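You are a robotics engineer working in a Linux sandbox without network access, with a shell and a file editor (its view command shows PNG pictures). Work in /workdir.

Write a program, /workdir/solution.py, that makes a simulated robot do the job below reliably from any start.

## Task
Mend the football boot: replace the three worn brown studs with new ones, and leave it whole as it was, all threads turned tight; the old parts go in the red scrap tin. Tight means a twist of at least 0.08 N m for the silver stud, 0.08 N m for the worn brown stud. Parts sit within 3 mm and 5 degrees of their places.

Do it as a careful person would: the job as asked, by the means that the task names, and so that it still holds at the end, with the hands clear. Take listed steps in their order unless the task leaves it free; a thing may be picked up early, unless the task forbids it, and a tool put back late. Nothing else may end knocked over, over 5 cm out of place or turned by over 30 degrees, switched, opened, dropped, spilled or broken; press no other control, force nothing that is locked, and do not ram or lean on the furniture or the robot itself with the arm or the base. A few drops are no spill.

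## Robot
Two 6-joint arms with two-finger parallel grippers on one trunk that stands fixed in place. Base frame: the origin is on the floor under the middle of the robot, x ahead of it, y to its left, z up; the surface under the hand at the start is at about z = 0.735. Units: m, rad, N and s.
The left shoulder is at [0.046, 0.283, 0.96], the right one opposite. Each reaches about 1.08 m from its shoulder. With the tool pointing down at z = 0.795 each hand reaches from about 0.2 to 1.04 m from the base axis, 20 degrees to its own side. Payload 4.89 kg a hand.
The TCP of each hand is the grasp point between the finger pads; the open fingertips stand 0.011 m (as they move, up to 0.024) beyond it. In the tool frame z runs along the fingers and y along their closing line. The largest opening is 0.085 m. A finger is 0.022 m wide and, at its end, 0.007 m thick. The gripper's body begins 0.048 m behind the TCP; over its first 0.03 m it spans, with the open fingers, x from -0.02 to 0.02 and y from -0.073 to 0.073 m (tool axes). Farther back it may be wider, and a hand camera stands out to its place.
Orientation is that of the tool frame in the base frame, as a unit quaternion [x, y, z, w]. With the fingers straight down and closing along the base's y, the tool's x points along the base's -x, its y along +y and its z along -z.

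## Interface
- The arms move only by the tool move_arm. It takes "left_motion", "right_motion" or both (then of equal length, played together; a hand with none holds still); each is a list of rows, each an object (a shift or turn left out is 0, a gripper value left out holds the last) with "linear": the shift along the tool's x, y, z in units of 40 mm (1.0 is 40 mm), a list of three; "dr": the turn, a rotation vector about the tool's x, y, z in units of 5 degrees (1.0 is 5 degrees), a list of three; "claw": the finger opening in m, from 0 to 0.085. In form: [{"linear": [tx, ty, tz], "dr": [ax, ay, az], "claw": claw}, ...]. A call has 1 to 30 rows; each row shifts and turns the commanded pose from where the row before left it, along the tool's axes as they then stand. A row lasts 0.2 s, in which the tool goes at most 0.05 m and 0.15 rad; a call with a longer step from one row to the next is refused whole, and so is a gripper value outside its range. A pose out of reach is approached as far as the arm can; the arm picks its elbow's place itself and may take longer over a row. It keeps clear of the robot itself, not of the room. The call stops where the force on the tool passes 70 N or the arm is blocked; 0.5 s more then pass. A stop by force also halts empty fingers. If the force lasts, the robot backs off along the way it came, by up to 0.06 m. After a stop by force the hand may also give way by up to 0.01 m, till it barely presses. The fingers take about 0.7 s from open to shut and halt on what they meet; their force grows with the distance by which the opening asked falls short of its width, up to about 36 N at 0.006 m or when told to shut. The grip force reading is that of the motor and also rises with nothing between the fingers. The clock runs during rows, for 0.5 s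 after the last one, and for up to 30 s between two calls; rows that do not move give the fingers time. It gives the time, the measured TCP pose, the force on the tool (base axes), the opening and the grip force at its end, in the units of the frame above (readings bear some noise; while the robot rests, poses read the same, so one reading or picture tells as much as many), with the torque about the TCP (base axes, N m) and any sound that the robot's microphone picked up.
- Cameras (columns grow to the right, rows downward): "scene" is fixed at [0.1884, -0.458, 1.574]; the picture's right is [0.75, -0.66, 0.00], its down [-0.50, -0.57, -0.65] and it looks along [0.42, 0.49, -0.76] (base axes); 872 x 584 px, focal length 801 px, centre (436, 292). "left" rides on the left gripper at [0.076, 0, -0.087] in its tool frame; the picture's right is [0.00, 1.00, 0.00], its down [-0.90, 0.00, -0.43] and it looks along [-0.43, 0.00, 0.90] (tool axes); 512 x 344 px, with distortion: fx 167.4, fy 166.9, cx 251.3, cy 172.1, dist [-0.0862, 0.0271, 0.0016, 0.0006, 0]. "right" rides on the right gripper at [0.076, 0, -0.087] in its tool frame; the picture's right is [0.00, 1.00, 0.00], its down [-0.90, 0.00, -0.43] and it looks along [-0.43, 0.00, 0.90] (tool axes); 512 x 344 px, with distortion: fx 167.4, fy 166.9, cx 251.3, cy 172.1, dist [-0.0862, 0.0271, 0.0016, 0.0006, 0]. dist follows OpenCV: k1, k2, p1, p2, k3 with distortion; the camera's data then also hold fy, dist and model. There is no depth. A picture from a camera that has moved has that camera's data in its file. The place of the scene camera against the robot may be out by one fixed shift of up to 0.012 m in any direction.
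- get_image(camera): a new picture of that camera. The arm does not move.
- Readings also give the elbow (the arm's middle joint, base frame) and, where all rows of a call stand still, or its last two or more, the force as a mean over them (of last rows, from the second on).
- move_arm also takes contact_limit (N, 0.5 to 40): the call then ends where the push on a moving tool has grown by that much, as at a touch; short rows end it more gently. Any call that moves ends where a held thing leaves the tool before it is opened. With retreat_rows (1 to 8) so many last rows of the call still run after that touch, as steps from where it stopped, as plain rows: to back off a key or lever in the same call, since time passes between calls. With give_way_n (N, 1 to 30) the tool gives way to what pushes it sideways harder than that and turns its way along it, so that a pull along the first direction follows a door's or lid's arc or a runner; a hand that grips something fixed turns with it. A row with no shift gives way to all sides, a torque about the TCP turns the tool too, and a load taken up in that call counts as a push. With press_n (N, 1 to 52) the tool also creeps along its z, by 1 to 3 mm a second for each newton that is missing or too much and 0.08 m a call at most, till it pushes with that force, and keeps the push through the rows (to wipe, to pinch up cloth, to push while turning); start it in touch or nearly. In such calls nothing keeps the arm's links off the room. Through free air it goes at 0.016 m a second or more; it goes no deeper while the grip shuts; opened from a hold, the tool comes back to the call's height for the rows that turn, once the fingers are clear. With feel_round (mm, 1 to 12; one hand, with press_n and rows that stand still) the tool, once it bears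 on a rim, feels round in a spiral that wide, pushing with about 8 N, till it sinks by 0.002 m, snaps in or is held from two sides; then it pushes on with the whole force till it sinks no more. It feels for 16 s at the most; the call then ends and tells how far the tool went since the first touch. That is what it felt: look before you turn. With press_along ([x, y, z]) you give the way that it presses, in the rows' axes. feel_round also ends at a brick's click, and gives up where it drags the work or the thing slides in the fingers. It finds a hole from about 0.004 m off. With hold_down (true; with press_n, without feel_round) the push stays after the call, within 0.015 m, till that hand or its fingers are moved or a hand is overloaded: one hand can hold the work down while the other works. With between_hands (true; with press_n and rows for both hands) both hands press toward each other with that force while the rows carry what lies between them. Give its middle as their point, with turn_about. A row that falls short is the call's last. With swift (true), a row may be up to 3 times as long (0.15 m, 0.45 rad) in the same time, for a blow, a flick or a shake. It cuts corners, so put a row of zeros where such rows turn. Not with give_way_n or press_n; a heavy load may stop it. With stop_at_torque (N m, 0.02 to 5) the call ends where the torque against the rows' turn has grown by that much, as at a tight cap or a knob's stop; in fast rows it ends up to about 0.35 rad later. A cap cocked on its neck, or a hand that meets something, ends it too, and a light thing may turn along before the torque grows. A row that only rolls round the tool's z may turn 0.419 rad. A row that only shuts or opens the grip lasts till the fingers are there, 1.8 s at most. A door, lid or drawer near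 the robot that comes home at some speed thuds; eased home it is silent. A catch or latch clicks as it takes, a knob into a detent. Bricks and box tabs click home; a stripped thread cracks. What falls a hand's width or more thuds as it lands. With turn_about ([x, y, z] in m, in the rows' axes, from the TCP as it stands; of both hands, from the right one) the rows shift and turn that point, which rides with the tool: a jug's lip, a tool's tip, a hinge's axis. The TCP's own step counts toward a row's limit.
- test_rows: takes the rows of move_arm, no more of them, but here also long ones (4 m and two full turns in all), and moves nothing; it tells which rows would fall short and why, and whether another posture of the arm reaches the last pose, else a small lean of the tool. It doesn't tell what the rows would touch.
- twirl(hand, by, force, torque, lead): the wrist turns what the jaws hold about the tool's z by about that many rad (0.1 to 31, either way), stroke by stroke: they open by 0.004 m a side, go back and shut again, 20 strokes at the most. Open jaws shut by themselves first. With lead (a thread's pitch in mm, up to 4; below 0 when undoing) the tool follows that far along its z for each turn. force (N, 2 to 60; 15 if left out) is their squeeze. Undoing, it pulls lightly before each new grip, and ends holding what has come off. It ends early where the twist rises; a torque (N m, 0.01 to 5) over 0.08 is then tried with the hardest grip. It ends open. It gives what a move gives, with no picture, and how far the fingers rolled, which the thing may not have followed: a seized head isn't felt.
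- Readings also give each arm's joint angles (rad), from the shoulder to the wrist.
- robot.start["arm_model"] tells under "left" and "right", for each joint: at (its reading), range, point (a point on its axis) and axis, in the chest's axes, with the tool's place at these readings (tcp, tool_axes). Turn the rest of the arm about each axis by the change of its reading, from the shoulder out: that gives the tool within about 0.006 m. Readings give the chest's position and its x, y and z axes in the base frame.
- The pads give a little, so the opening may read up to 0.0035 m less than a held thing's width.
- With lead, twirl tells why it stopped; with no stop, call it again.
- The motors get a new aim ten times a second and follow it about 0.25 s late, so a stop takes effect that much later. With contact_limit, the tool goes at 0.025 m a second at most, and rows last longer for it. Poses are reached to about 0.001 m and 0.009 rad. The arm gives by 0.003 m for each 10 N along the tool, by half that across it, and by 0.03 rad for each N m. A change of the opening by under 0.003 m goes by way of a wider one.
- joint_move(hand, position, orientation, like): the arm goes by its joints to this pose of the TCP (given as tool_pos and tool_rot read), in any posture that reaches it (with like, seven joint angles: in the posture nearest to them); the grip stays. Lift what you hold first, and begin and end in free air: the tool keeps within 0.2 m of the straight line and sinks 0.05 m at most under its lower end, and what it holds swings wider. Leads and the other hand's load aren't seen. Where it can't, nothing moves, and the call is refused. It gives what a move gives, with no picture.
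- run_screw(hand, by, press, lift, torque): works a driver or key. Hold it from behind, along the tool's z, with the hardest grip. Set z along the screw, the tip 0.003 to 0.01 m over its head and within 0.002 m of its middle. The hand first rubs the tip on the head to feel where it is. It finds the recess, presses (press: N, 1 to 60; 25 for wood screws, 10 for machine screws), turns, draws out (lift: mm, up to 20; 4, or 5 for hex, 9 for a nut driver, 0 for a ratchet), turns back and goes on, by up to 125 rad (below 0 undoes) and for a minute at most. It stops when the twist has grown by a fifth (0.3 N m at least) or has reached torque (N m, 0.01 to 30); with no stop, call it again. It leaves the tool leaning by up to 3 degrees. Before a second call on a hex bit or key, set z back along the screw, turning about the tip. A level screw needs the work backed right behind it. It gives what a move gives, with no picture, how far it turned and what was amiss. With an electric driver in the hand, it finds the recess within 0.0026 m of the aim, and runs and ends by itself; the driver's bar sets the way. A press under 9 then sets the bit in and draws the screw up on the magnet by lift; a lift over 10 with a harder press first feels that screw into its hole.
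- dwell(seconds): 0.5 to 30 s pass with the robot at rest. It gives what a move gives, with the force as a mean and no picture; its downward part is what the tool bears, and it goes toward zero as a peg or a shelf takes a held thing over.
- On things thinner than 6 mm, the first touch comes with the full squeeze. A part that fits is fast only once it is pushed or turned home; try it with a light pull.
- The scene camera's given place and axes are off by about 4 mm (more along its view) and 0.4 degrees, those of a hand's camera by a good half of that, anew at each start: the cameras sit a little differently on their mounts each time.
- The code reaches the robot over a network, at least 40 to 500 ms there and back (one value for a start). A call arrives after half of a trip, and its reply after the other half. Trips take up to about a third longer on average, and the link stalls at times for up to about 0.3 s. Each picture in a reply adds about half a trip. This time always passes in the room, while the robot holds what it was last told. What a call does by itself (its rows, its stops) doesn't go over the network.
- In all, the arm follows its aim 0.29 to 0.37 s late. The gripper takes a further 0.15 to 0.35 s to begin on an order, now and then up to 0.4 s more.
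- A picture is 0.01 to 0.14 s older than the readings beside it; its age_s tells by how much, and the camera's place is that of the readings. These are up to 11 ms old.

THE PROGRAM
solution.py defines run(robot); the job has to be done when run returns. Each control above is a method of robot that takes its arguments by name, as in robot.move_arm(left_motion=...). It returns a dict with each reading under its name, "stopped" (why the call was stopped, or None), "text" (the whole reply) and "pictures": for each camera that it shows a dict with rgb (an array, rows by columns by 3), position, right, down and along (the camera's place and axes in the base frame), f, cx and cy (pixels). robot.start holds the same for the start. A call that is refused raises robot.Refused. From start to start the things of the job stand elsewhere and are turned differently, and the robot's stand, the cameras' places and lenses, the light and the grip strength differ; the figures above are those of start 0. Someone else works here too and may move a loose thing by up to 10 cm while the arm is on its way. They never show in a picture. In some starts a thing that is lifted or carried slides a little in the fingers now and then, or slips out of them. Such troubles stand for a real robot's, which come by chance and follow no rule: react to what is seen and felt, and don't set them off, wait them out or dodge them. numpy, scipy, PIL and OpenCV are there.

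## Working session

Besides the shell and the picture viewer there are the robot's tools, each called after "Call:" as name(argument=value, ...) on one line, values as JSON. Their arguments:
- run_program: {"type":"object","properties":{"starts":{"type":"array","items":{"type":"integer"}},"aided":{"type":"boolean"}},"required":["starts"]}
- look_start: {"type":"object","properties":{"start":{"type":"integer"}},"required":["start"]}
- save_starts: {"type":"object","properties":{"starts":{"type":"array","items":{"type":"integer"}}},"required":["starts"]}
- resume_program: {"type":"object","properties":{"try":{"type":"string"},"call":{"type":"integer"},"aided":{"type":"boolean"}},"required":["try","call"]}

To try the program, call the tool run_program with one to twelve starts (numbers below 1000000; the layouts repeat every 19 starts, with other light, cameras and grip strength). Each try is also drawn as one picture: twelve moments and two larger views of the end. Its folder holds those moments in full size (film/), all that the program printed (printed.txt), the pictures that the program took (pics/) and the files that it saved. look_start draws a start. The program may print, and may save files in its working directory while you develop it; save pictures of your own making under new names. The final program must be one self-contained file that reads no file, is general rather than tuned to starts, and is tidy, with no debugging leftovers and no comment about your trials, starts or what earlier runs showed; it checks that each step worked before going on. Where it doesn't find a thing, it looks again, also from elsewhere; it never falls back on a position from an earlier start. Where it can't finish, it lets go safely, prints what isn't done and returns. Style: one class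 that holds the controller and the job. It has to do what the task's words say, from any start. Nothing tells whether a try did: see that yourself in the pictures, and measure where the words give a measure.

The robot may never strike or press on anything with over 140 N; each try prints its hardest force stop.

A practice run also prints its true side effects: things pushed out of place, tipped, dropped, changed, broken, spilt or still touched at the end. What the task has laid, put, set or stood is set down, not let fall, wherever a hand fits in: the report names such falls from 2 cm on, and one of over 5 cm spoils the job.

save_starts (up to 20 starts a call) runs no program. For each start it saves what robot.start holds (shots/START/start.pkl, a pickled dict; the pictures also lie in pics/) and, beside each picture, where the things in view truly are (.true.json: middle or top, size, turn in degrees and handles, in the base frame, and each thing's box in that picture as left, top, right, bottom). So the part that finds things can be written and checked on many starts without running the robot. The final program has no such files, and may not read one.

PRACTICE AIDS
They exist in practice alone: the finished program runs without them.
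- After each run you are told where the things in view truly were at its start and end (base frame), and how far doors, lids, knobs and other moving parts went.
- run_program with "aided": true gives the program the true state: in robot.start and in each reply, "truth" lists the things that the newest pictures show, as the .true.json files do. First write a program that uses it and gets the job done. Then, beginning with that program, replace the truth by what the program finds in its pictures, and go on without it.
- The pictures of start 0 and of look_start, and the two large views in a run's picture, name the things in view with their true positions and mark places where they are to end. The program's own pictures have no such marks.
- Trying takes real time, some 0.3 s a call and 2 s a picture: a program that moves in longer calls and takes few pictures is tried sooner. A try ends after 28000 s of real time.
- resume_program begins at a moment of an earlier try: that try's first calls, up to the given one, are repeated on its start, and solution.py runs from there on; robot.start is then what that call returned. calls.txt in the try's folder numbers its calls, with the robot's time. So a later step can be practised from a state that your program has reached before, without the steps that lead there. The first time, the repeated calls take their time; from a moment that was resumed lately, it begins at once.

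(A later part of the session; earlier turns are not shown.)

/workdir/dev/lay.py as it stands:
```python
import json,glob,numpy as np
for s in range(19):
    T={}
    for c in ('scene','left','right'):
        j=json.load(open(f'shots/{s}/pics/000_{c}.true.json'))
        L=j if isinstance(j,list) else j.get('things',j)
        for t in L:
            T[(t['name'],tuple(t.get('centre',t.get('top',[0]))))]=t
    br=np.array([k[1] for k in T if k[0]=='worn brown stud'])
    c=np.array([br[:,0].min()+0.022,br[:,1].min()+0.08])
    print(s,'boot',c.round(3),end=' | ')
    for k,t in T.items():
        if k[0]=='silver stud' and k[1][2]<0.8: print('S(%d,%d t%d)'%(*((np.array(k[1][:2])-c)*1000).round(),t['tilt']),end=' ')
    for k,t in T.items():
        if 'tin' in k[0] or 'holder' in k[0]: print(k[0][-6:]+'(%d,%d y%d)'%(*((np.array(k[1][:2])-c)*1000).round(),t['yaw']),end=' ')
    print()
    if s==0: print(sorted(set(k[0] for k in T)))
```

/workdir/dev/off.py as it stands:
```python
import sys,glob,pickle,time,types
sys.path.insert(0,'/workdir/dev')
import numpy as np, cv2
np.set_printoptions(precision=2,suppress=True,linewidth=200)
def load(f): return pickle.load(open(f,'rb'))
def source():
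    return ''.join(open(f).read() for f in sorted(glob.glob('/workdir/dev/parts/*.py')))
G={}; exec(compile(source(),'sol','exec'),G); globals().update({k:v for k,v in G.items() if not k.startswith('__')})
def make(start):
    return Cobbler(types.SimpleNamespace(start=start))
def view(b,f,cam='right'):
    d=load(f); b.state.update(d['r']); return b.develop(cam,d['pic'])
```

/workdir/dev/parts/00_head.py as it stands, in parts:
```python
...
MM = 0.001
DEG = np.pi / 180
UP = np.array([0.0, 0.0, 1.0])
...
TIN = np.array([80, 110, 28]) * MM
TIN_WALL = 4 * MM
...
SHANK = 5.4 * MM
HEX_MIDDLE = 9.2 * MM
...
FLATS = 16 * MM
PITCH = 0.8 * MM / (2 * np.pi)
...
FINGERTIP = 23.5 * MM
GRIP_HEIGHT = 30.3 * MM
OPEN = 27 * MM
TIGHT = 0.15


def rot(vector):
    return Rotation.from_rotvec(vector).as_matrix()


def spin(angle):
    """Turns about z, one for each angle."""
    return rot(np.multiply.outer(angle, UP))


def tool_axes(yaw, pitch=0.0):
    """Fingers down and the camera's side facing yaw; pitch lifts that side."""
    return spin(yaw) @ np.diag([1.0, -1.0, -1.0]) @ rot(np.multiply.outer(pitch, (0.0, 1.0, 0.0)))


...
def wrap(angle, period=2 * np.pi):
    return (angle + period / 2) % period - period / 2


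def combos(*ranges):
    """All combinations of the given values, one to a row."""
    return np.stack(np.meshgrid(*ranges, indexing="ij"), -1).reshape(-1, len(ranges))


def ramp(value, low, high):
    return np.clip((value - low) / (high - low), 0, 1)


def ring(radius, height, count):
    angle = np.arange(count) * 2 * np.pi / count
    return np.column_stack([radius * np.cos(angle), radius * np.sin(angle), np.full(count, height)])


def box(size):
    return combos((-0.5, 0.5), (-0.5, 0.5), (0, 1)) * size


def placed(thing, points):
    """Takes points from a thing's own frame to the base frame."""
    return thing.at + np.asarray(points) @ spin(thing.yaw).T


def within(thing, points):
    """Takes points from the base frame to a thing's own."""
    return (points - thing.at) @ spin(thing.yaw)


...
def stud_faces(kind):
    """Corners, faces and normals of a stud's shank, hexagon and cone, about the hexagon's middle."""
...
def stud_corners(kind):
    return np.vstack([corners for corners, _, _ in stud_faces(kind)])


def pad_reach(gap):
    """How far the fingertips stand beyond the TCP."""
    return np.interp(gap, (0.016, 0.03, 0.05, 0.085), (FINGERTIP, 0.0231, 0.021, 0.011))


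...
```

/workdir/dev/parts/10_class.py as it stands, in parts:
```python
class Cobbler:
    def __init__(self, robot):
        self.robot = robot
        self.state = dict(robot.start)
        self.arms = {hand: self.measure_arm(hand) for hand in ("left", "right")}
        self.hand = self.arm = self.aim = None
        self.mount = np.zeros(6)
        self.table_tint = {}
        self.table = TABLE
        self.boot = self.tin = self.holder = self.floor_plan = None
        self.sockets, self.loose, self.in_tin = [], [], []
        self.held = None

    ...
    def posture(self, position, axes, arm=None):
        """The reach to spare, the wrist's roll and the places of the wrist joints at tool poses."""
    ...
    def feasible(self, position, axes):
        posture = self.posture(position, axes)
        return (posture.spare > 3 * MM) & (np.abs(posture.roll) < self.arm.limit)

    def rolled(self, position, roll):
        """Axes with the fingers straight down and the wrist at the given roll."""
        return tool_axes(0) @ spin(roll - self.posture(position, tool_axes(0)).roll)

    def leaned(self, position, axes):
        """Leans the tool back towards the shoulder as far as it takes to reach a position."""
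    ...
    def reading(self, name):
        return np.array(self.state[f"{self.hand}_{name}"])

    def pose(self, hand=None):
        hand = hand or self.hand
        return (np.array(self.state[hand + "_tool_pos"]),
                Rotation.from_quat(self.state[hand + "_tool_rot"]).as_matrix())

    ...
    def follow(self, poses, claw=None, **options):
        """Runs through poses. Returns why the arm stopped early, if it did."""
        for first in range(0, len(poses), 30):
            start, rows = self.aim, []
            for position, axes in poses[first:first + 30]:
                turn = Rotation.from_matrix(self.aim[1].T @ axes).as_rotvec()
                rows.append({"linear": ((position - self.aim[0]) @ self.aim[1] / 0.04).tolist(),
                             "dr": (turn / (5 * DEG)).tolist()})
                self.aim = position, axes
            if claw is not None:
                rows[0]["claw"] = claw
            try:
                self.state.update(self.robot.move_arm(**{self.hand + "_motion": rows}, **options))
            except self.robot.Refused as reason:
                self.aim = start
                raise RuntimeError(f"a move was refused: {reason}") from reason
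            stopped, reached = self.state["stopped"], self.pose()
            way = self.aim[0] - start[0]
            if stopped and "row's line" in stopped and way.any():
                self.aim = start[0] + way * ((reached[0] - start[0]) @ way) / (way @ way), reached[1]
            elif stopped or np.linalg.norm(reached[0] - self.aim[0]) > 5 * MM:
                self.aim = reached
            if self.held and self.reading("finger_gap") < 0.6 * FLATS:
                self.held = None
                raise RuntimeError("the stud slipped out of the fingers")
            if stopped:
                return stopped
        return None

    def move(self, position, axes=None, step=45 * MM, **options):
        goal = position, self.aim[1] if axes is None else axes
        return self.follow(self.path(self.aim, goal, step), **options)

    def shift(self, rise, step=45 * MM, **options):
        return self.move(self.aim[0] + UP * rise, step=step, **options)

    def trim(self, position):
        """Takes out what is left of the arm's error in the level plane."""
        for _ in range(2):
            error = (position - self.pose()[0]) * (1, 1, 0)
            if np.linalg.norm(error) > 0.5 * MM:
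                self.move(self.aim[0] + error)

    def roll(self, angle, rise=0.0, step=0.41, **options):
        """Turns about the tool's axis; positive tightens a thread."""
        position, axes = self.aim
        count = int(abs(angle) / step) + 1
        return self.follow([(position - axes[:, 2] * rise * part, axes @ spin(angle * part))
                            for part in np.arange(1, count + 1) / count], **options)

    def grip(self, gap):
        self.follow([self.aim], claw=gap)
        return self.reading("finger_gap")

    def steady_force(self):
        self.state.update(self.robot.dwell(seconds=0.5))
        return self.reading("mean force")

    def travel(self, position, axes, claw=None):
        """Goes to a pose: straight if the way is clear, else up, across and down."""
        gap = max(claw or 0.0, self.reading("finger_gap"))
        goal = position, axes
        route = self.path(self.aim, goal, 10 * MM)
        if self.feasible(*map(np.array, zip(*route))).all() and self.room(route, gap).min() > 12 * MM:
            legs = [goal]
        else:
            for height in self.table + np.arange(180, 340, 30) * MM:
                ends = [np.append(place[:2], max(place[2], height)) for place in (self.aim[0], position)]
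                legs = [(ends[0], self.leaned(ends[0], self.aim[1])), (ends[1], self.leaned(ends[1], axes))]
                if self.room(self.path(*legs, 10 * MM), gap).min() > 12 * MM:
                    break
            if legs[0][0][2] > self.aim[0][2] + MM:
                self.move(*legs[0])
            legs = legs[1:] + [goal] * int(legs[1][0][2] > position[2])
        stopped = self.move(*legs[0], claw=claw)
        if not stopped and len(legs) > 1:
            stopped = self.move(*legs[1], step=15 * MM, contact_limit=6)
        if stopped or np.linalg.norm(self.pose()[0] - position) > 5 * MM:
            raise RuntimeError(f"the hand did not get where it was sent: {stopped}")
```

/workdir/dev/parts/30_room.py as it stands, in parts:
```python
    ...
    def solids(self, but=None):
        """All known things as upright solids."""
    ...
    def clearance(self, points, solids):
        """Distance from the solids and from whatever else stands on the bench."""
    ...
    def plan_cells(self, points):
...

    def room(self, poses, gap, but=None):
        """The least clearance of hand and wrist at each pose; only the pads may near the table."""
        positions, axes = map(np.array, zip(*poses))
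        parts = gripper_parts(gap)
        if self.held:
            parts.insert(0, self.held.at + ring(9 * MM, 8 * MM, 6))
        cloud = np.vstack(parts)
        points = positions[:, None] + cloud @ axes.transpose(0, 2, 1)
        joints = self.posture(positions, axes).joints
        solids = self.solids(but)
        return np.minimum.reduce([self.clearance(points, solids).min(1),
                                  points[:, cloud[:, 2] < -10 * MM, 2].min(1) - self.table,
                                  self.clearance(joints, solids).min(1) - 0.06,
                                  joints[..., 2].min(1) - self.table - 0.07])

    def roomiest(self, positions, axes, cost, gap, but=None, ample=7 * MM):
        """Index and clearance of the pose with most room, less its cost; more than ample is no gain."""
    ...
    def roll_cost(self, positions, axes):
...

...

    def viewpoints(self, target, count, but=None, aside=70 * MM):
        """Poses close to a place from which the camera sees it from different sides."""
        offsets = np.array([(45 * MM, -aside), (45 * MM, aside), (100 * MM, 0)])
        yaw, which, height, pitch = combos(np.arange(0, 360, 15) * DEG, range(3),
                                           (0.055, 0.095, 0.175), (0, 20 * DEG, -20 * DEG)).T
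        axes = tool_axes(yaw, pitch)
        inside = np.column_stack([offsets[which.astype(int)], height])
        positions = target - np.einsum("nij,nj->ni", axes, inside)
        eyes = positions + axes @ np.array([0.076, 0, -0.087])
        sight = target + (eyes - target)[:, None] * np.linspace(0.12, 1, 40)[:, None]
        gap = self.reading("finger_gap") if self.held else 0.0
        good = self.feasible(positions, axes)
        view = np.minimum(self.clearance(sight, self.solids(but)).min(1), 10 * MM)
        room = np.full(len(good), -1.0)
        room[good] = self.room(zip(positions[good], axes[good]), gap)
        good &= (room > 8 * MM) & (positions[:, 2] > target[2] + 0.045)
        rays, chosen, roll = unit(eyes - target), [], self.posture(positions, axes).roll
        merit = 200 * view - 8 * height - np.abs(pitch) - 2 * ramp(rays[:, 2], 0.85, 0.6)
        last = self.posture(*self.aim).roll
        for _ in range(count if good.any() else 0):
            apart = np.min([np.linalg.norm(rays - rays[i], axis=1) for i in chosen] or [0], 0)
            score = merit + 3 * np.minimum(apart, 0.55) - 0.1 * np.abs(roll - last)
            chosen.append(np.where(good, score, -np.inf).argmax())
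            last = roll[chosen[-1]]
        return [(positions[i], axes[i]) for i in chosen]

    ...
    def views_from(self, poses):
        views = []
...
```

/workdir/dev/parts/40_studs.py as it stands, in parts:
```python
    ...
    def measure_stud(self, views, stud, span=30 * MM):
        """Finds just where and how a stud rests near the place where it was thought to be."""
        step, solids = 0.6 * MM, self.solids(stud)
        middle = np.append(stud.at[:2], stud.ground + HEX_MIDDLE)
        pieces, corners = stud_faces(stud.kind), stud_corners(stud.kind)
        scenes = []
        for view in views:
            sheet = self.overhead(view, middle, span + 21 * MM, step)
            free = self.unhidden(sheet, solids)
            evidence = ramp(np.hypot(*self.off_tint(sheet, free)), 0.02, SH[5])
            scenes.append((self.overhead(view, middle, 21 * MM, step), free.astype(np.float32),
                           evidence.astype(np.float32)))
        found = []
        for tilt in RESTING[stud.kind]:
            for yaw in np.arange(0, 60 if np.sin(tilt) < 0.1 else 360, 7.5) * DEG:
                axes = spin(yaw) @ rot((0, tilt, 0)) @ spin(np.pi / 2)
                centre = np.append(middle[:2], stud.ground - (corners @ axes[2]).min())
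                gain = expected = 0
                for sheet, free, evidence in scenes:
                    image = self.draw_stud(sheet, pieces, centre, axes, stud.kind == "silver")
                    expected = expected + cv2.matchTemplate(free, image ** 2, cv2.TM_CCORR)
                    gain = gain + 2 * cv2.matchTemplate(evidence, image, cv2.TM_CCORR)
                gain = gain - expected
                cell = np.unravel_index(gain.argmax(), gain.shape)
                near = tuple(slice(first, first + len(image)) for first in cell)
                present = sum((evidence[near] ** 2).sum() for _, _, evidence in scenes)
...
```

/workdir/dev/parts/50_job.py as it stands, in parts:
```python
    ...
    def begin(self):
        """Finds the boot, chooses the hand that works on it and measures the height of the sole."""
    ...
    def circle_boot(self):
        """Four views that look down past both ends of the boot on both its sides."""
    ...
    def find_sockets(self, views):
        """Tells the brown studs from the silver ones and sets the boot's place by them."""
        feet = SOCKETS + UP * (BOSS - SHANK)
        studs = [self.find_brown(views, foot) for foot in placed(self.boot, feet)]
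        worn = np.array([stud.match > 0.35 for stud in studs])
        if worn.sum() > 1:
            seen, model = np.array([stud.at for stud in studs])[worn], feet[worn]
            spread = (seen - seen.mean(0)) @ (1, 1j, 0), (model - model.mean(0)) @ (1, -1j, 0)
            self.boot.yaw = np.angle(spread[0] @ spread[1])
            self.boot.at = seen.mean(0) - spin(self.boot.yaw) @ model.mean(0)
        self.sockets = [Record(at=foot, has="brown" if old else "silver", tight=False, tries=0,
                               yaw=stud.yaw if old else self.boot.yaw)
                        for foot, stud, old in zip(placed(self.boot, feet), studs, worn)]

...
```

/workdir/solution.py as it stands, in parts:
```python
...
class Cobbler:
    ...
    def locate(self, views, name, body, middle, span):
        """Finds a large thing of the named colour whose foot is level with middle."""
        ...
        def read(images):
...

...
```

```bash
cd /workdir; python3 dev/lay.py; cat dev/e1.py dev/e2.py dev/e3.py | head -90; cat runs/009_start0/printed.txt | cut -c1-250 | tail -60
```

```text
0 boot [ 0.578 -0.05 ] | S(-59,104 t0) S(21,156 t0) S(91,-113 t0) ap tin(0,-213 y-90) holder(0,192 y-90) ap tin(0,-213 y-90) 
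['lacing chart', 'leaflet', 'red lace', 'red lace tip', 'red scrap tin', 'scrap tin', 'silver stud', 'stud holder', 'worn brown stud']
1 boot [ 0.628 -0.1  ] | S(-139,116 t0) S(28,146 t0) S(-78,239 t0) ap tin(-102,-36 y-37) holder(0,192 y-90) ap tin(-102,-36 y-37) 
2 boot [ 0.578 -0.05 ] | S(-90,85 t0) S(110,30 t0) S(114,-41 t0) ap tin(-10,-170 y-14) holder(0,192 y-90) ap tin(-10,-170 y-14) 
3 boot [ 0.778 -0.15 ] | S(-113,88 t0) S(-100,-64 t0) S(-134,14 t0) ap tin(0,-213 y-90) ap tin(0,-213 y-90) holder(0,192 y-90) 
4 boot [ 0.678 -0.05 ] | S(-84,211 t0) S(111,-67 t0) S(94,180 t0) ap tin(7,-157 y111) holder(0,192 y-90) ap tin(7,-157 y111) 
5 boot [ 0.678 -0.1  ] | S(-188,185 t108) S(100,26 t0) S(21,250 t90) ap tin(-88,-152 y-106) holder(-67,217 y-98) ap tin(-88,-152 y-106) 
6 boot [ 0.678 -0.1  ] | S(-143,53 t0) S(-77,43 t0) S(-48,234 t0) ap tin(28,-166 y122) ap tin(28,-166 y122) holder(0,192 y-90) 
7 boot [ 0.628 -0.1  ] | S(-21,251 t0) S(-132,45 t0) S(-91,63 t0) ap tin(-114,-59 y-146) holder(0,192 y-90) ap tin(-114,-59 y-146) 
8 boot [ 0.578 -0.05 ] | S(86,67 t0) S(-21,264 t0) S(-79,15 t0) ap tin(0,-213 y-90) holder(0,192 y-90) ap tin(0,-213 y-90) 
9 boot [ 0.578 -0.05 ] | S(-100,-35 t0) S(-75,228 t0) S(82,91 t0) ap tin(0,-213 y-90) holder(0,192 y-90) ap tin(0,-213 y-90) 
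10 boot [ 0.578 -0.05 ] | S(92,159 t0) S(112,209 t0) S(-62,148 t0) ap tin(0,-213 y-90) holder(0,192 y-90) ap tin(0,-213 y-90) 
11 boot [ 0.578 -0.05 ] | S(108,0 t0) S(-94,176 t0) S(-120,-3 t0) ap tin(0,-213 y-90) holder(0,192 y-90) ap tin(0,-213 y-90) 
12 boot [ 0.828 -0.05 ] | S(-107,-35 t0) S(80,-16 t0) S(-70,214 t0) ap tin(17,-159 y71) holder(-70,174 y-53) 
13 boot [ 0.728 -0.05 ] | S(-88,269 t0) S(-58,144 t90) S(111,-90 t0) ap tin(-109,-74 y134) holder(0,192 y-90) ap tin(-109,-74 y134) 
14 boot [ 0.728 -0.05 ] | S(-86,-67 t0) S(66,145 t0) S(-117,-12 t0) ap tin(-2,-166 y52) holder(0,192 y-90) ap tin(-2,-166 y52) 
15 boot [ 0.678 -0.15 ] | S(-93,-31 t0) S(97,273 t0) S(79,134 t0) ap tin(2,-141 y-142) holder(0,192 y-90) ap tin(2,-141 y-142) 
16 boot [ 0.578 -0.25 ] | S(36,247 t0) S(95,245 t0) S(19,153 t0) ap tin(-96,-72 y-156) holder(0,192 y-90) ap tin(-96,-72 y-156) 
17 boot [ 0.778 -0.05 ] | S(-36,149 t0) S(105,22 t0) S(-124,85 t0) ap tin(-3,-157 y125) holder(0,192 y-90) 
18 boot [ 0.628 -0.1  ] | S(102,56 t0) S(121,-32 t0) S(-10,246 t0) ap tin(23,-154 y95) ap tin(23,-154 y95) holder(0,192 y-90) 
def run(robot):
    b=B(robot); h='right'
    print(type(robot), [x for x in dir(robot) if not x.startswith('_')], os.getcwd())
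    print(b.truth)
    st=sorted(b.things('worn brown stud'),key=lambda t:t['centre'][1])[0]['centre']
    t=time.time()
    r=b.go(h,[st[0],st[1],0.98],DOWN,claw=0.03); print(time.time()-t, r.keys(), list(r['pictures'].keys())); print(r['text'])
    b.pic(h,'a0')
    b.go(h,[st[0],st[1],0.90],DOWN); b.pic(h,'a1')
    b.go(h,[st[0],st[1],0.874],Rz(np.pi/2)@DOWN,step=0.01,contact_limit=5); b.pic(h,'a2')
    b.go(h,[st[0],st[1],0.86],step=0.002,contact_limit=3)
    p,R=b.pose(h)
    b.go(h,p+[0,0,0.003]); 
    b.claw(h,0.0); b.pic(h,'a3')
    t=time.time()
    b.upd(robot.twirl(hand=h,by=-6.28,force=36,lead=-1.0),'tw',h,full=True); print(time.time()-t)
    b.pic(h,'a4'); print(b.things('worn brown stud'))
def run(robot):
    b=B(robot); h='right'; D=np.radians
    b.roll(h,D(180))
    for k in range(8):
        t=time.time()
        b.claw(h,0.0)
        b.roll(h,-D(240),dz=-0.00067,tail=3)
        r=b.dz(h,-0.002,tail=3)
        print([ (x['centre'],x['yaw'],x['foot_top_z']) for x in b.things('worn brown stud') if x['centre'][1]<-0.1])
        if r['right_mean force'][2]>-1.0: print('free?'); break
        b.dz(h,0.002)
        b.claw(h,0.026)
        b.roll(h,D(240))
        print('real',time.time()-t)
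    b.pic(h,'b0')
    b.dz(h,-0.02); b.pic(h,'b1')
    print(b.things('worn brown stud'))
    p,R=b.pose(h)
    b.go(h,p+[0,0,0.02]); b.pic(h,'b2')
def run(robot):
    b=B(robot); h='right'; D=np.radians; S='silver stud'
    R=Rz(D(150))@DOWN
    b.go(h,[0.578,-0.275,0.92],R); b.pic(h,'c0')
    b.go(h,[0.578,-0.275,0.78],R)
    b.go(h,[0.578,-0.275,0.755],R,step=0.004,contact_limit=2)
    b.dz(h,-0.001); b.claw(h,0.028); b.go(h,[0.578,-0.275,0.92],R); b.pic(h,'c1')
    s=np.array([0.669,-0.163,0.746])
    b.go(h,[s[0],s[1],0.92],R,claw=0.035); b.pic(h,'c2')
    b.at(h,[s[0],s[1],0.80],R); b.pic(h,'c3')
    b.at(h,[s[0],s[1],0.7635],R,contact_limit=3); b.pic(h,'c4')
    b.claw(h,0.0); b.near(S,s); b.pic(h,'c5');b.near(S,s)
    b.go(h,[s[0],s[1],0.92],R); b.pic(h,'c6'); b.near(S,b.pose(h)[0])
    R=Rz(D(150))@DOWN
    b.go(h,[0.556,-0.13,0.92],R); b.pic(h,'c7')
    b.at(h,[0.556,-0.13,0.885],R); b.pic(h,'c8'); b.near(S,b.pose(h)[0])
    b.go(h,[0.556,-0.13,0.865],R,step=0.001,contact_limit=2); b.pic(h,'c9'); b.near(S,b.pose(h)[0])
-- roll300 t 227.8 p [0.5561, -0.13, 0.8743] rv [  -0.      0.15 -137.55] F [0.1, -0.4, 0.0] M [0.06, -0.01, 0.02] gap 0.016 35.6  [] 
   T silver stud [0.556, -0.13, 0.855] 163.0 0 [0.844, 0.866]
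total 1187.2258472905787 2.695
-- back t 233.2 p [0.5566, -0.1301, 0.8744] rv [  0.16   0.16 162.39] F [0.1, 0.5, 0.3] M [0.0, -0.04, -0.02] gap 0.016 35.8  [] 
-- roll300 t 238.6 p [0.5566, -0.1297, 0.8738] rv [  -0.3     0.15 -137.91] F [-0.1, 1.2, -2.6] M [0.06, -0.09, -0.05] gap 0.016 36.0  [] 
   T silver stud [0.556, -0.13, 0.854] -138.0 0 [0.843, 0.866]
total 1487.5130277186433 2.7
-- back t 244.6 p [0.5564, -0.13, 0.8759] rv [  0.16   0.33 162.17] F [0.1, -0.2, 1.8] M [-0.02, -0.02, 0.02] gap 0.016 35.8  [] 
-- roll300 t 249.2 p [0.5562, -0.1299, 0.8753] rv [  -0.15    0.3  -137.8 ] F [-1.3, 1.7, 3.6] M [0.04, 0.03, 0.04] gap 0.016 35.5  [] 
   T silver stud [0.556, -0.13, 0.854] -78.0 0 [0.842, 0.865]
total 1787.2272503515767 2.697
-- back t 254.3 p [0.5562, -0.13, 0.8745] rv [  0.33   0.33 162.05] F [-0.2, -0.2, 0.3] M [-0.02, -0.03, 0.01] gap 0.016 36.4  [] 
-- roll300 t 259.8 p [0.5563, -0.1301, 0.874] rv [  -0.15    0.3  -137.55] F [0.1, 0.2, 0.4] M [0.01, -0.01, -0.01] gap 0.016 35.7  [] 
   T silver stud [0.556, -0.13, 0.853] -18.0 0 [0.842, 0.864]
total 2086.7122898664584 2.693
-- back t 265.9 p [0.5563, -0.13, 0.8749] rv [  0.16   0.16 162.62] F [-0.4, -0.7, 2.8] M [-0.02, 0.03, 0.01] gap 0.016 35.7  [] 
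-- roll301 t 267.8 p [0.556, -0.13, 0.8747] rv [  0.13   0.   102.02] F [-1.0, 0.7, 0.7] M [0.01, 0.0, 0.03] gap 0.0164 35.6 stopped in row 6 (right hand): the torque grew by the amount asked; th [] 
   T silver stud [0.556, -0.13, 0.853] -75.0 0 [0.842, 0.864]
total 2147.3312245912994 -1.487
m [0.1, 0.25, 0.22, 0.16]
-- roll4 t 273.9 p [0.556, -0.1299, 0.8747] rv [ 0.13  0.   99.24] F [-0.1, -0.2, -0.2] M [0.03, 0.01, 0.44] gap 0.017 35.7  [] 
   T silver stud [0.556, -0.13, 0.853] -75.0 0 [0.842, 0.864]
-- roll4 t 275.0 p [0.556, -0.1298, 0.8747] rv [ 0.13  0.   94.94] F [0.4, -0.9, -0.6] M [0.0, -0.01, 0.4] gap 0.0173 35.8  [] 
   T silver stud [0.556, -0.13, 0.853] -75.0 0 [0.842, 0.864]
-- roll4 t 276.2 p [0.556, -0.1297, 0.8747] rv [ 0.13  0.   90.89] F [0.9, 0.8, -0.5] M [0.03, -0.02, 0.41] gap 0.0174 35.8  [] 
   T silver stud [0.556, -0.13, 0.853] -75.0 0 [0.842, 0.864]
-- roll4 t 277.3 p [0.556, -0.1297, 0.8747] rv [ 0.13  0.   86.76] F [0.3, 0.3, 0.1] M [-0.02, 0.02, 0.36] gap 0.0182 35.9  [] 
   T silver stud [0.556, -0.13, 0.853] -75.0 0 [0.842, 0.864]
-- roll4 t 278.5 p [0.5561, -0.1296, 0.8747] rv [ 0.13 -0.13 82.78] F [0.6, 0.8, 0.5] M [0.01, -0.02, 0.3] gap 0.0182 35.5  [] 
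   T silver stud [0.556, -0.13, 0.853] -75.0 0 [0.842, 0.864]
-- roll4 t 279.6 p [0.5561, -0.1296, 0.8747] rv [ 0.12 -0.12 78.55] F [0.0, -0.4, -0.1] M [-0.02, -0.03, 0.24] gap 0.0186 35.7  [] 
   T silver stud [0.556, -0.13, 0.853] -75.0 0 [0.842, 0.864]
-- roll4 t 280.7 p [0.5561, -0.1295, 0.8747] rv [ 0.   -0.12 74.89] F [1.1, -0.3, -0.3] M [0.01, 0.0, 0.2] gap 0.0186 35.3  [] 
   T silver stud [0.556, -0.13, 0.853] -75.0 0 [0.842, 0.864]
-- roll4 t 281.9 p [0.556, -0.1299, 0.8747] rv [ 0.12 -0.12 70.72] F [0.6, 0.5, -0.5] M [-0.01, -0.02, 0.11] gap 0.0186 36.2  [] 
   T silver stud [0.556, -0.13, 0.853] -75.0 0 [0.842, 0.864]
-- roll4 t 283.0 p [0.556, -0.1299, 0.8747] rv [ 0.12 -0.24 66.59] F [0.7, 0.4, 0.8] M [-0.02, -0.02, 0.09] gap 0.018 36.1  [] 
   T silver stud [0.556, -0.13, 0.853] -75.0 0 [0.842, 0.864]
-- roll4 t 284.1 p [0.556, -0.1299, 0.8747] rv [ 0.12 -0.12 62.58] F [-0.2, -0.6, -0.8] M [0.0, -0.02, 0.06] gap 0.018 35.6  [] 
   T silver stud [0.556, -0.13, 0.853] -75.0 0 [0.842, 0.864]
-- roll4 t 285.2 p [0.5561, -0.1299, 0.8747] rv [ 0.12 -0.24 58.57] F [-0.7, -0.1, -0.2] M [0.01, -0.01, 0.03] gap 0.0178 35.7  [] 
   T silver stud [0.556, -0.13, 0.853] -75.0 0 [0.842, 0.864]
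-- roll4 t 286.3 p [0.5561, -0.1299, 0.8747] rv [ 0.12 -0.24 54.26] F [-0.7, 0.3, 0.9] M [-0.01, 0.01, -0.06] gap 0.0173 35.8  [] 
   T silver stud [0.556, -0.13, 0.853] -75.0 0 [0.842, 0.864]
-- roll4 t 287.4 p [0.5561, -0.1299, 0.8747] rv [ 0.12 -0.12 50.16] F [-0.6, 0.2, -0.2] M [-0.01, 0.01, -0.09] gap 0.0171 35.6  [] 
   T silver stud [0.556, -0.13, 0.853] -75.0 0 [0.842, 0.864]
-- roll4 t 288.5 p [0.5561, -0.1299, 0.8747] rv [ 0.12 -0.24 46.52] F [0.1, 0.3, 0.4] M [0.02, -0.03, 0.0] gap 0.016 35.5  [] 
   T silver stud [0.556, -0.13, 0.853] -75.0 0 [0.842, 0.864]
-- roll4 t 289.6 p [0.5561, -0.1299, 0.8747] rv [-0.12  0.12 42.92] F [-0.1, 0.1, -0.4] M [-0.02, 0.0, 0.35] gap 0.016 36.3  [] 
   T silver stud [0.556, -0.13, 0.853] -75.0 0 [0.842, 0.864]
-- roll4 t 290.9 p [0.5562, -0.1298, 0.8747] rv [-0.12  0.12 39.15] F [0.7, -0.8, 0.5] M [0.02, -0.02, 0.47] gap 0.0169 35.9  [] 
   T silver stud [0.556, -0.13, 0.853] -75.0 0 [0.842, 0.864]
-- roll4 t 291.9 p [0.5557, -0.1302, 0.8747] rv [ 0.    0.   34.91] F [-0.1, -0.4, 0.0] M [0.02, -0.05, 0.43] gap 0.0171 35.8  [] 
   T silver stud [0.556, -0.13, 0.853] -75.0 0 [0.842, 0.864]
-- roll4 t 293.1 p [0.5557, -0.1301, 0.8747] rv [ 0.    0.   30.96] F [-0.8, -0.2, -0.7] M [-0.02, 0.0, 0.36] gap 0.0179 35.4  [] 
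   T silver stud [0.556, -0.13, 0.853] -75.0 0 [0.842, 0.864]
-- roll4 t 294.3 p [0.5557, -0.1301, 0.8747] rv [-0.12  0.   26.82] F [-0.5, 0.2, -0.7] M [0.01, 0.01, 0.33] gap 0.018 36.4  [] 
   T silver stud [0.556, -0.13, 0.853] -75.0 0 [0.842, 0.864]
-- roll4 t 295.4 p [0.5557, -0.1301, 0.8747] rv [-0.12  0.   22.73] F [0.7, -0.3, 0.3] M [-0.01, 0.0, 0.28] gap 0.018 35.5  [] 
   T silver stud [0.556, -0.13, 0.853] -75.0 0 [0.842, 0.864]
```

```bash
cd /workdir/dev; cat t7.py; python3 - <<'EOF'
from off import *
s=load('../runs/014_start38/start.pkl')
m=s['arm_model']['right']
print(m['range'],m['at']); b=make(s); print(b.arms['right'])
EOF
```

```text
from off import *
def world(b,D):
    b.mount=D['mount']; b.table=D['table']
    for k,v in pickle.loads(D['world']).items(): setattr(b,k,v)
for d in sorted(glob.glob('/workdir/runs/014_*')):
    b=make(load(d+'/start.pkl')); b.use('right'); G2={}; sv=[]
    for f in sorted(glob.glob(d+'/p0*.pkl')):
        D=load(f)
        if not D['tag']: sv.append(f); continue
        world(b,D); G2.setdefault(D['tag'],[]).append(view(b,f))
    true=b.loose
    for k,V in G2.items():
        t=eval(k); s=min(b.loose,key=lambda s:np.linalg.norm(s.at-t[0])); s.kind='silver'; t0=time.time()
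        F=b.measure_stud(V,s); f=F[0]
        alt=[x for x in F if x.tilt!=f.tilt or (0.1<f.tilt<3 and abs(wrap(x.yaw-f.yaw))>0.6)][0]
        print(d[-2:],'true t',t[2],'y',t[1],'| t',round(f.tilt/DEG),'y',round(f.yaw/DEG),'dy',round(wrap(f.yaw/DEG+90-t[1],60)),'err',(f.at-t[0])[:2]*1000,'match %.2f ratio %.2f gain %.0f'%(f.match,f.ratio,f.gain),'alt',round(alt.tilt/DEG),round(alt.yaw/DEG),'%.0f'%alt.gain,'%.1fs'%(time.time()-t0))
    V=[view(b,f) for f in sv]; t0=time.time(); b.take_stock(V)
    print('    spots %.0fs'%(time.time()-t0),[(s.kind[0],round(s.score,2),int(min(np.linalg.norm((s.at-x.at)[:2]) for x in true)*1000)) if min(np.linalg.norm((s.at-x.at)[:2]) for x in true)<0.01 else (s.kind[0],round(s.score,2),((s.at-b.boot.at)[:2]*1000).round()) for s in b.loose][:6].__repr__().replace('np.float64','').replace('array',''))
[[-2.96706, 2.96706], [-1.65806, 1.95477], [0.0, 0.0], [0.03491, 2.86234], [-1.15192, 4.76475], [-2.96706, 2.96706], [-3.05433, 3.05433]] [-0.05498, 0.03299, 0.0, 1.77605, 1.80903, 1.5708, -0.05498]
namespace(base=array([ 0.06, -0.42,  0.96]), offset=np.float64(0.13397794), reach=np.float64(0.81698309535463), link=np.float64(0.10005209999999999), length=np.float64(0.24209999999999998), sense=np.float64(1.0), zero=np.float64(-5.063084358300496e-05), limit=2.99433)
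```

```bash
cd /workdir/dev; python3 - <<'EOF'
import re
def sub(f,a,b,n=1):
    s=open(f).read(); assert a in s,(f,a); open(f,'w').write(s.replace(a,b,n))
H='parts/00_head.py'
sub(H,'''GRIP_HEIGHT = 30.3 * MM
OPEN = 27 * MM
TIGHT = 0.15
''','''PAD = 11 * MM
GRIP_HEIGHT = 30.8 * MM
OPEN = 27 * MM
STROKE = 300 * DEG
THREAD = 2140 * DEG
TIGHT = 0.18
''')
sub(H,'''def pad_reach(gap):''','''def stud_axes(tilt, yaw):
    """Axes of a stud that rests with its cone tilted towards yaw; x runs through two corners."""
    return spin(yaw) @ rot((0, tilt, 0)) @ spin(np.pi / 2)


def rest_height(kind, tilt):
    """How high the middle of a resting stud's hexagon is."""
    return -(stud_corners(kind) @ stud_axes(tilt, 0)[2]).min()


def pad_reach(gap):''')
C='parts/10_class.py'
sub(C,'''np.linalg.norm(reached[0] - self.aim[0]) > 5 * MM:''','''np.linalg.norm(reached[0] - self.aim[0]) > 9 * MM:''')
sub(C,'''            if self.held and self.reading("finger_gap") < 0.6 * FLATS:''','''            if self.held and (self.reading("finger_gap") < 0.25 * FLATS or "left the tool" in str(stopped)):''')
sub(C,'''    def trim(self, position):
        """Takes out what is left of the arm's error in the level plane."""
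        for _ in range(2):
            error = (position - self.pose()[0]) * (1, 1, 0)
            if np.linalg.norm(error) > 0.5 * MM:
                self.move(self.aim[0] + error)
''','''    def trim(self, position, **options):
        """Takes out what is left of the arm's error."""
        for gain in (1.0, 0.7, 0.7):
            error = position - self.pose()[0]
            if np.linalg.norm(error) < 0.7 * MM or self.move(self.aim[0] + gain * error, **options):
                break

    def lower(self, position, rise):
        """Comes down on a position from rise above it. Returns the height left if it touches."""
        for left in np.linspace(rise, 0, int(rise / (16 * MM)) + 2)[1:]:
            self.trim(np.append(position[:2], self.pose()[0][2]))
            drop = position[2] + left - self.pose()[0][2]
            if self.shift(drop, step=3 * MM, contact_limit=2.5):
                return self.pose()[0][2] - position[2]
        return None
''')
sub(C,'''np.linalg.norm(self.pose()[0] - position) > 5 * MM:
            raise RuntimeError(f"the hand did not get where it was sent: {stopped}")
''','''np.linalg.norm(self.pose()[0] - position) > 15 * MM:
            raise RuntimeError(f"the hand did not get where it was sent: {stopped}")

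    def approach(self, position, axes, claw=None, but=None):
        """Goes to a pose from above, with care where it is tight. Returns as lower does."""
        rises = np.arange(20, 161, 10) * MM
        above = position + rises[:, None] * UP
        room = self.room([(place, axes) for place in above], claw or FLATS, but)
        reached = self.feasible(above, np.broadcast_to(axes, (len(above), 3, 3)))
        rise = rises[np.where(reached, np.minimum(room, 10 * MM), -1).argmax()]
        self.travel(position + rise * UP, axes, claw)
        return self.lower(position, rise)
''')
sub(C,'''    def steady_force(self):
        self.state.update(self.robot.dwell(seconds=0.5))
        return self.reading("mean force")
''','''    def feel(self, name, count=1):
        """The mean of a reading's upward part while the arm rests."""
        values = []
        for _ in range(count):
            self.state.update(self.robot.dwell(seconds=0.5))
            values.append(self.reading(name)[2])
        return np.mean(values)

    def pads(self):
        """The place between the ends of the pads."""
        position, axes = self.pose()
        return position + axes[:, 2] * (FINGERTIP - 3 * MM)
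''')
sub(C,"self.sockets, self.loose, self.in_tin = [], [], []","self.sockets, self.loose, self.scrap = [], [], []")
S='parts/40_studs.py'
sub(S,'''        pieces, corners = stud_faces(stud.kind), stud_corners(stud.kind)
''','''        pieces = stud_faces(stud.kind)
''')
sub(S,'''                axes = spin(yaw) @ rot((0, tilt, 0)) @ spin(np.pi / 2)
                centre = np.append(middle[:2], stud.ground - (corners @ axes[2]).min())
''','''                axes = stud_axes(tilt, yaw)
                centre = np.append(middle[:2], stud.ground + rest_height(stud.kind, tilt))
''')
sub('parts/50_job.py','''self.sockets = [Record(at=foot, has="brown" if old else "silver", tight=False, tries=0,
                               yaw=stud.yaw if old else self.boot.yaw)''','''self.sockets = [Record(at=foot, has="brown" if old else "silver", tight=False, tries=0,
                               turned=THREAD, yaw=stud.yaw if old else self.boot.yaw)''')
EOF
cat > parts/60_work.py <<'EOF'
    # ---- Taking and setting down

    def choose_grasp(self, stud, tilt):
        """A pose in which to take a stud by its hexagon such that it can be set down at tilt."""
        if np.sin(stud.tilt) < 0.1:
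            yaws = np.arange(0, 360, 7.5) * DEG
        else:
            yaws = np.array([0, np.pi])
        yaw, pitch, aside = combos(yaws, np.arange(-50, 66, 5) * DEG, np.array([0, -3.5, 3.5]) * MM).T
        after = pitch + (stud.tilt - tilt) * np.sign(np.cos(yaw))
        depth = np.full(len(yaw), 4 * MM)
        for lean, rest in ((pitch, stud.tilt), (after, tilt)):
            spare = rest_height(stud.kind, rest) - 0.7 * MM - PAD * np.abs(np.sin(lean)) - aside * np.sin(lean)
            depth = np.minimum(depth, spare / np.maximum(np.cos(lean), 0.1))
        axes = tool_axes(stud.yaw + yaw, pitch)
        inside = np.column_stack([aside, 0 * aside, FINGERTIP - depth])
        positions = stud.at - np.einsum("nij,nj->ni", axes, inside)
        cost = self.roll_cost(positions, axes) + 0.2 * np.abs(aside) + 2 * (4 * MM - depth)
        cost += 2 * MM * (pitch != 0) + 2 * MM * np.abs(pitch)
        if np.sin(stud.tilt) < 0.1:
            cost += 4 * MM * np.abs(wrap(yaw - 30 * DEG, 60 * DEG))
        good = (depth > 2 * MM) & (after > -51 * DEG) & (after < 71 * DEG)
        index, room = self.roomiest(positions[good], axes[good], cost[good] - cost[good].min(), OPEN, stud)
        if room < 0:
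            return None
        return Record(at=positions[good][index], axes=axes[good][index], pitch=after[good][index],
                      inside=inside[good][index], tilt=tilt, room=room)

    def pick(self, stud):
        """Looks at a loose stud and takes it."""
        views = self.views_from(self.viewpoints(np.append(stud.at[:2], stud.ground + HEX_MIDDLE), 3, stud))
        seen = self.measure_stud(views, stud)[0]
        if seen.match < 0.5:
            self.loose.remove(stud)
            return
        stud.at, stud.tilt, stud.yaw = seen.at, seen.tilt, seen.yaw
        better = stud.tilt if stud.kind == "brown" else np.pi / 2 if stud.tilt > 91 * DEG else 0.0
        grasp = self.choose_grasp(stud, better) or self.choose_grasp(stud, stud.tilt)
        if not grasp:
            raise RuntimeError(f"there is no room to take a {stud.kind} stud")
        left = self.approach(grasp.at, grasp.axes, OPEN, stud)
        if left is not None and left > 2.5 * MM:
            raise RuntimeError("the fingers met something on their way to a stud")
        self.trim(grasp.at, contact_limit=2.5)
        position, axes = self.pose()
        if not 0.9 * FLATS < self.grip(0.0) < 1.22 * FLATS:
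            raise RuntimeError("the fingers did not close on a stud's hexagon")
        self.loose.remove(stud)
        self.held = Record(kind=stud.kind, at=(stud.at - position) @ axes * (1, 0, 1), tilt=grasp.tilt,
                           pitch=grasp.pitch, ready=stud.tilt == 0 and grasp.pitch == 0)
        self.shift(0.025, step=8 * MM)

    def set_down(self, spots, ground, but=None, extra=0.0):
        """Lowers the held stud on the best of some spots till it touches. Returns the height left."""
        which, yaw = combos(range(len(spots)), np.arange(0, 360, 15) * DEG).T
        which = which.astype(int)
        axes = tool_axes(yaw, np.full(len(yaw), self.held.pitch))
        middles = spots[which] * (1, 1, 0) + UP * (ground + rest_height(self.held.kind, self.held.tilt))
        positions = middles - axes @ self.held.at
        cost = self.roll_cost(positions, axes) + (extra + np.zeros(len(spots)))[which]
        index, room = self.roomiest(positions, axes, cost - cost.min(), OPEN, but, 12 * MM)
        if room < 2 * MM:
            raise RuntimeError("there is no room to set a stud down")
        left = self.approach(positions[index] - UP * 12 * MM, axes[index], None, but)
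        if left is None:
            raise RuntimeError("the stud found no ground where it was to be set down")
        return left - 12 * MM

    def release(self):
        self.held = None
        self.grip(OPEN)
        self.shift(0.025, step=5 * MM)

    def put_aside(self):
        """Sets the held stud on a free part of the table, from where it is easily taken again."""
        ticks = np.arange(-0.3, 0.31, 0.025)
        spots = (self.boot.at * (1, 1, 0) + UP * (self.table + 5 * MM)) + combos(ticks, ticks, [0])
        space = np.minimum(self.clearance(spots, self.solids()), self.floor_plan.bare[self.plan_cells(spots)])
        handy = np.abs(np.linalg.norm((spots - self.arm.base)[:, :2], axis=1) - 0.55)
        cost = 0.2 * np.maximum(0.08 - space, 0) + 0.01 * (handy + np.linalg.norm(spots - self.aim[0], axis=1))
        best = np.argsort(cost)[:40]
        self.set_down(spots[best], self.table, extra=cost[best])
        position, axes = self.pose()
        self.loose.insert(0, Record(at=position + axes @ self.held.at, ground=self.table, kind=self.held.kind))
        self.release()

    def discard(self):
        """Sets the held stud down in the tin."""
        views = self.views_from(self.viewpoints(self.tin.at + UP * TIN[2], 2, self.tin, heights=[0.14]))
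        tin = self.locate(views, "red", box(TIN), self.tin.at, 0.22)
        if tin.match < 0.3:
            raise RuntimeError("the tin is not where it was")
        tin.yaw = self.tin.yaw + wrap(tin.yaw - self.tin.yaw, np.pi)
        self.tin = tin
        local = combos(np.arange(-14, 15, 7), np.arange(-30, 31, 6), [0]) * MM
        crowd = sum(ramp(np.linalg.norm(local - other, axis=1), 28 * MM, 12 * MM) for other in self.scrap)
        left = self.set_down(placed(tin, local), self.table + TIN_WALL, tin, 8 * MM * crowd)
        if left > 18 * MM:
            raise RuntimeError("the stud met the rim of the tin")
        self.scrap.append(within(tin, self.pads()) * (1, 1, 0))
        self.release()

    # ---- Threads

    def take_hold(self, socket, roll):
        """Closes the fingers on two flats of a mounted stud, with the wrist near the given roll."""
        position = socket.at + UP * (GRIP_HEIGHT + PITCH * (THREAD - socket.turned))
        axes = self.rolled(position, roll)
        skew = wrap(socket.yaw - np.arctan2(axes[1, 0], axes[0, 0]), 60 * DEG)
        axes = spin(skew) @ axes
        if np.linalg.norm(self.aim[0] - position) < 6 * MM:
            self.roll(self.posture(position, axes).roll - self.posture(*self.aim).roll, claw=OPEN)
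            self.move(self.aim[0], axes)
        elif self.approach(position, axes, OPEN, socket) is not None:
            raise RuntimeError("the fingers met something on their way to a mounted stud")
        self.trim(position)
        if not 0.9 * FLATS < self.grip(0.0) < 1.22 * FLATS:
            raise RuntimeError("the fingers did not close on a mounted stud")
        self.centre(socket)

    def centre(self, socket):
        """Shut fingers tell where a socket's axis is, along their closing line."""
        axes = self.pose()[1]
        line = axes[:, 1] * (1, 1, 0)
        socket.at = socket.at + line * ((self.pads() - socket.at) @ line)
        socket.yaw = np.arctan2(axes[1, 0], axes[0, 0])

    def turn(self, socket, angle, **options):
        """Turns the gripped stud, following its thread. Returns why it stopped early."""
        before = self.posture(*self.pose()).roll
        stopped = self.roll(angle, -PITCH * angle, **options)
        socket.turned = np.clip(socket.turned + self.posture(*self.pose()).roll - before, 0, THREAD)
        self.centre(socket)
        return stopped

    def threaded(self):
        """Tries the gripped stud with a light pull; if it comes away, the hand stays up."""
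        before = self.pose()[0][2]
        self.shift(5 * MM, step=2 * MM)
        if self.feel("mean force") > -2 and self.pose()[0][2] > before + 2 * MM:
            return False
        self.shift(-5 * MM)
        return True

    def unscrew(self, socket):
        for _ in range(12):
            self.take_hold(socket, STROKE / 2 - 0.15)
            self.turn(socket, -STROKE / 2 - 0.15 - self.posture(*self.aim).roll)
            if socket.turned < 2 * STROKE and not self.threaded():
                break
            self.grip(OPEN)
        else:
            raise RuntimeError("a stud does not come out")
        self.held = Record(kind=socket.has, at=UP * (GRIP_HEIGHT - HEX_MIDDLE), tilt=0.0, pitch=0.0, ready=False)
        socket.has, socket.turned = None, 0.0
        self.shift(0.025)

    def start_thread(self, socket):
        """Feels the held stud into a socket and turns it till the thread has taken."""
        touch = socket.at + UP * (SHANK + HEX_MIDDLE)
        axes = self.rolled(touch + UP * FINGERTIP, -STROKE / 2)
        position = touch - axes @ self.held.at
        left = self.approach(position + UP * 8 * MM, axes)
        if left is None:
            self.trim(position + UP * 8 * MM)
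            left = self.lower(position - UP * 5 * MM, 13 * MM)
        if left is None:
            raise RuntimeError("the stud did not meet its socket")
        self.follow([self.aim] * 3, press_n=6, feel_round=4)
        position, axes = self.aim = self.pose()
        turns = spin(-np.linspace(0, 150 * DEG, 21)[1:])
        self.follow([(socket.at + turn @ (position - socket.at), turn @ axes) for turn in turns], press_n=4)
        self.aim = self.pose()
        if not self.threaded():
            self.held.ready = False
            raise RuntimeError("the thread did not take")
        self.held = None
        socket.has, socket.turned, socket.tight = "silver", 150 * DEG, False
        self.centre(socket)
        self.grip(OPEN)

    def tighten(self, socket):
        """Runs a stud down and turns it till the wrist feels that it is tight."""
        for _ in range(14):
            self.take_hold(socket, -STROKE / 2 + 0.15 if socket.turned < THREAD else 0.0)
            angle = STROKE / 2 + 0.15 - self.posture(*self.aim).roll
            step = 0.3 if socket.turned + angle < THREAD - 100 * DEG else 0.08
            if self.turn(socket, angle, step=step, stop_at_torque=0.15):
                for _ in range(6):
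                    socket.tight = self.feel("moment", 3) > TIGHT
                    if socket.tight:
                        return self.release()
                    self.turn(socket, 1.5 * DEG)
            self.grip(OPEN)
        raise RuntimeError("a stud does not get tight")

EOF
python3 - <<'EOF'
def sub(f,a,b,n=1):
    s=open(f).read(); assert a in s,(f,a); open(f,'w').write(s.replace(a,b,n))
R='/workdir/dev/parts/30_room.py'
sub(R,"def viewpoints(self, target, count, but=None, aside=70 * MM):","def viewpoints(self, target, count, but=None, heights=(0.055, 0.095, 0.175)):")
sub(R,"offsets = np.array([(45 * MM, -aside), (45 * MM, aside), (100 * MM, 0)])","offsets = np.array([(45, -70), (45, 70), (100, 0)]) * MM")
sub(R,"""range(3),
                                           (0.055, 0.095, 0.175), (0,""","""range(3), heights,
                                           (0,""")
sub(R,"self.held.at + ring(9 * MM, 8 * MM, 6)","self.held.at + ring(9 * MM, 0, 6)")
EOF
cat > parts/70_mend.py <<'EOF'
    # ---- The job

    def survey(self):
        self.take_stock(self.circle_boot())

    def next_step(self):
        """Does the next thing that is to be done. Returns False when there is none."""
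        worn = [socket for socket in self.sockets if socket.has == "brown"]
        slack = [socket for socket in self.sockets if socket.has == "silver" and not socket.tight]
        empty = [socket for socket in self.sockets if not socket.has]
        spare = [stud for stud in self.loose if stud.kind == "silver"]
        if self.held and self.held.kind == "brown":
            self.discard()
        elif self.held and self.held.ready:
            self.start_thread(empty[0])
            self.tighten(empty[0])
        elif self.held:
            self.put_aside()
        elif worn:
            self.unscrew(worn[0])
        elif slack:
            self.tighten(slack[0])
        elif empty and spare:
            self.pick(spare[0])
        elif empty:
            self.survey()
        else:
            return False
        return True

    def mend(self):
        self.begin()
        for _ in range(30):
            try:
                if not self.next_step():
                    break
            except RuntimeError as trouble:
                print(trouble)
                if not self.held:
                    self.grip(OPEN)
                self.shift(0.03)
        over = self.boot.at + UP * 0.15
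        self.travel(over, self.leaned(over, self.rolled(over, 0)))
EOF
cat > dbg.py <<'EOF'


import pickle, time, sys
np.set_printoptions(precision=4, suppress=True, linewidth=200)
class Dev(Cobbler):
    n=0; truth=None; tag=''; calls=0
    def stack(self,skip=1):
        f=sys._getframe(skip+1); names=[]
        while f and len(names)<4:
            if f.f_code.co_name in ('run','mend'): break
            if f.f_code.co_name not in('move','shift','<module>','next_step','follow') and (not names or names[-1]!=f.f_code.co_name): names.append(f.f_code.co_name)
            f=f.f_back
        return '<'.join(names)
    def follow(self,poses,claw=None,**o):
        try:
            return super().follow(poses,claw,**o)
        finally:
            s=self.state; h=self.hand; p,R=self.pose(); t=''
            if s.get('truth'):
                self.truth=s['truth']
                c=[x for x in s['truth'] if 'stud' in x['name'] and 'holder' not in x['name'] and np.linalg.norm(np.array(x['centre'])-self.pads())<0.02]
                t=' '.join('T%s%s y%d t%d f%s'%(x['name'][0],x['centre'],x['yaw'],x['tilt'],x['foot_top_z'][0]) for x in c)
            self.log('%.0f'%s['time'],self.stack(),len(poses),p,'e',((p-poses[-1][0])*1000).round(1),'lean %.1f'%np.degrees(np.arccos(min(1,-R[2,2]))),'q %.2f'%s[h+'_joint angles'][6],'gap',s[h+'_finger_gap'],'F',s[h+'_wrist_force'],'Mz',s[h+'_moment'][2],list(o.values()) or '',(s['stopped'] or '').replace('stopped in ','').replace(' (right hand)','')[:50],t)
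    def feel(self,name,count=1):
        v=super().feel(name,count); self.log('   feel',name,round(v,3)); return v
    def log(self,*a):
        with open('log.txt','a') as f: print(*a,file=f)
    def snap(self,camera=None):
        v=super().snap(camera); s=self.state; self.n+=1
        if s.get('truth'): self.truth=s['truth']
        pickle.dump({'pic':dict(s['pictures'][v.camera]),'r':{k:x for k,x in s.items() if k not in('pictures','text')},'mount':self.mount,'table':self.table,'tag':self.stack(),
                     'world':pickle.dumps({k:getattr(self,k) for k in('boot','tin','holder','sockets','loose','table_tint','held','scrap')})},open('p%03d.pkl'%self.n,'wb'))
        v.n=self.n; self.log('   PIC',self.n)
        return v
    def measure_stud(self,views,stud,*a,**k):
        F=super().measure_stud(views,stud,*a,**k); f=F[0] if isinstance(F,list) else F
        T=[x for x in self.truth or [] if 'stud' in x['name'] and np.linalg.norm(np.array(x['centre'])-f.at)<0.04]
        self.log('   MEASURE',stud.kind,[v.n for v in views],f.at,'t%d y%d m%.2f'%(round(f.tilt/DEG),f.yaw/DEG,f.match),[(x['centre'],x['yaw'],x['tilt']) for x in T])
        return F
    def choose_grasp(self,stud,tilt):
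        g=super().choose_grasp(stud,tilt)
        self.log('   GRASP to t%d'%round(tilt/DEG),g and ('after %d'%round(g.pitch/DEG),g.inside*1000,'room %.1f'%(g.room*1000)))
        return g
    def take_stock(self,views):
        super().take_stock(views)
        self.log('   STOCK tin',self.tin and (self.tin.at,round(self.tin.yaw/DEG),round(self.tin.match,2)),[(s.kind[0],s.at[:2].round(3).tolist(),round(float(s.score),2)) for s in self.loose])
def run(robot):
    pickle.dump(dict(robot.start),open('start.pkl','wb'))
    b=Dev(robot); b.mend()
    print([(s.has,bool(s.tight)) for s in b.sockets])
EOF
cat > mk.sh <<'EOF'
#!/bin/bash
cd /workdir/dev; cat parts/*.py "$@" > ../solution.py; python3 -m py_compile ../solution.py
EOF
./mk.sh dbg.py
```

```text
(no output)
```

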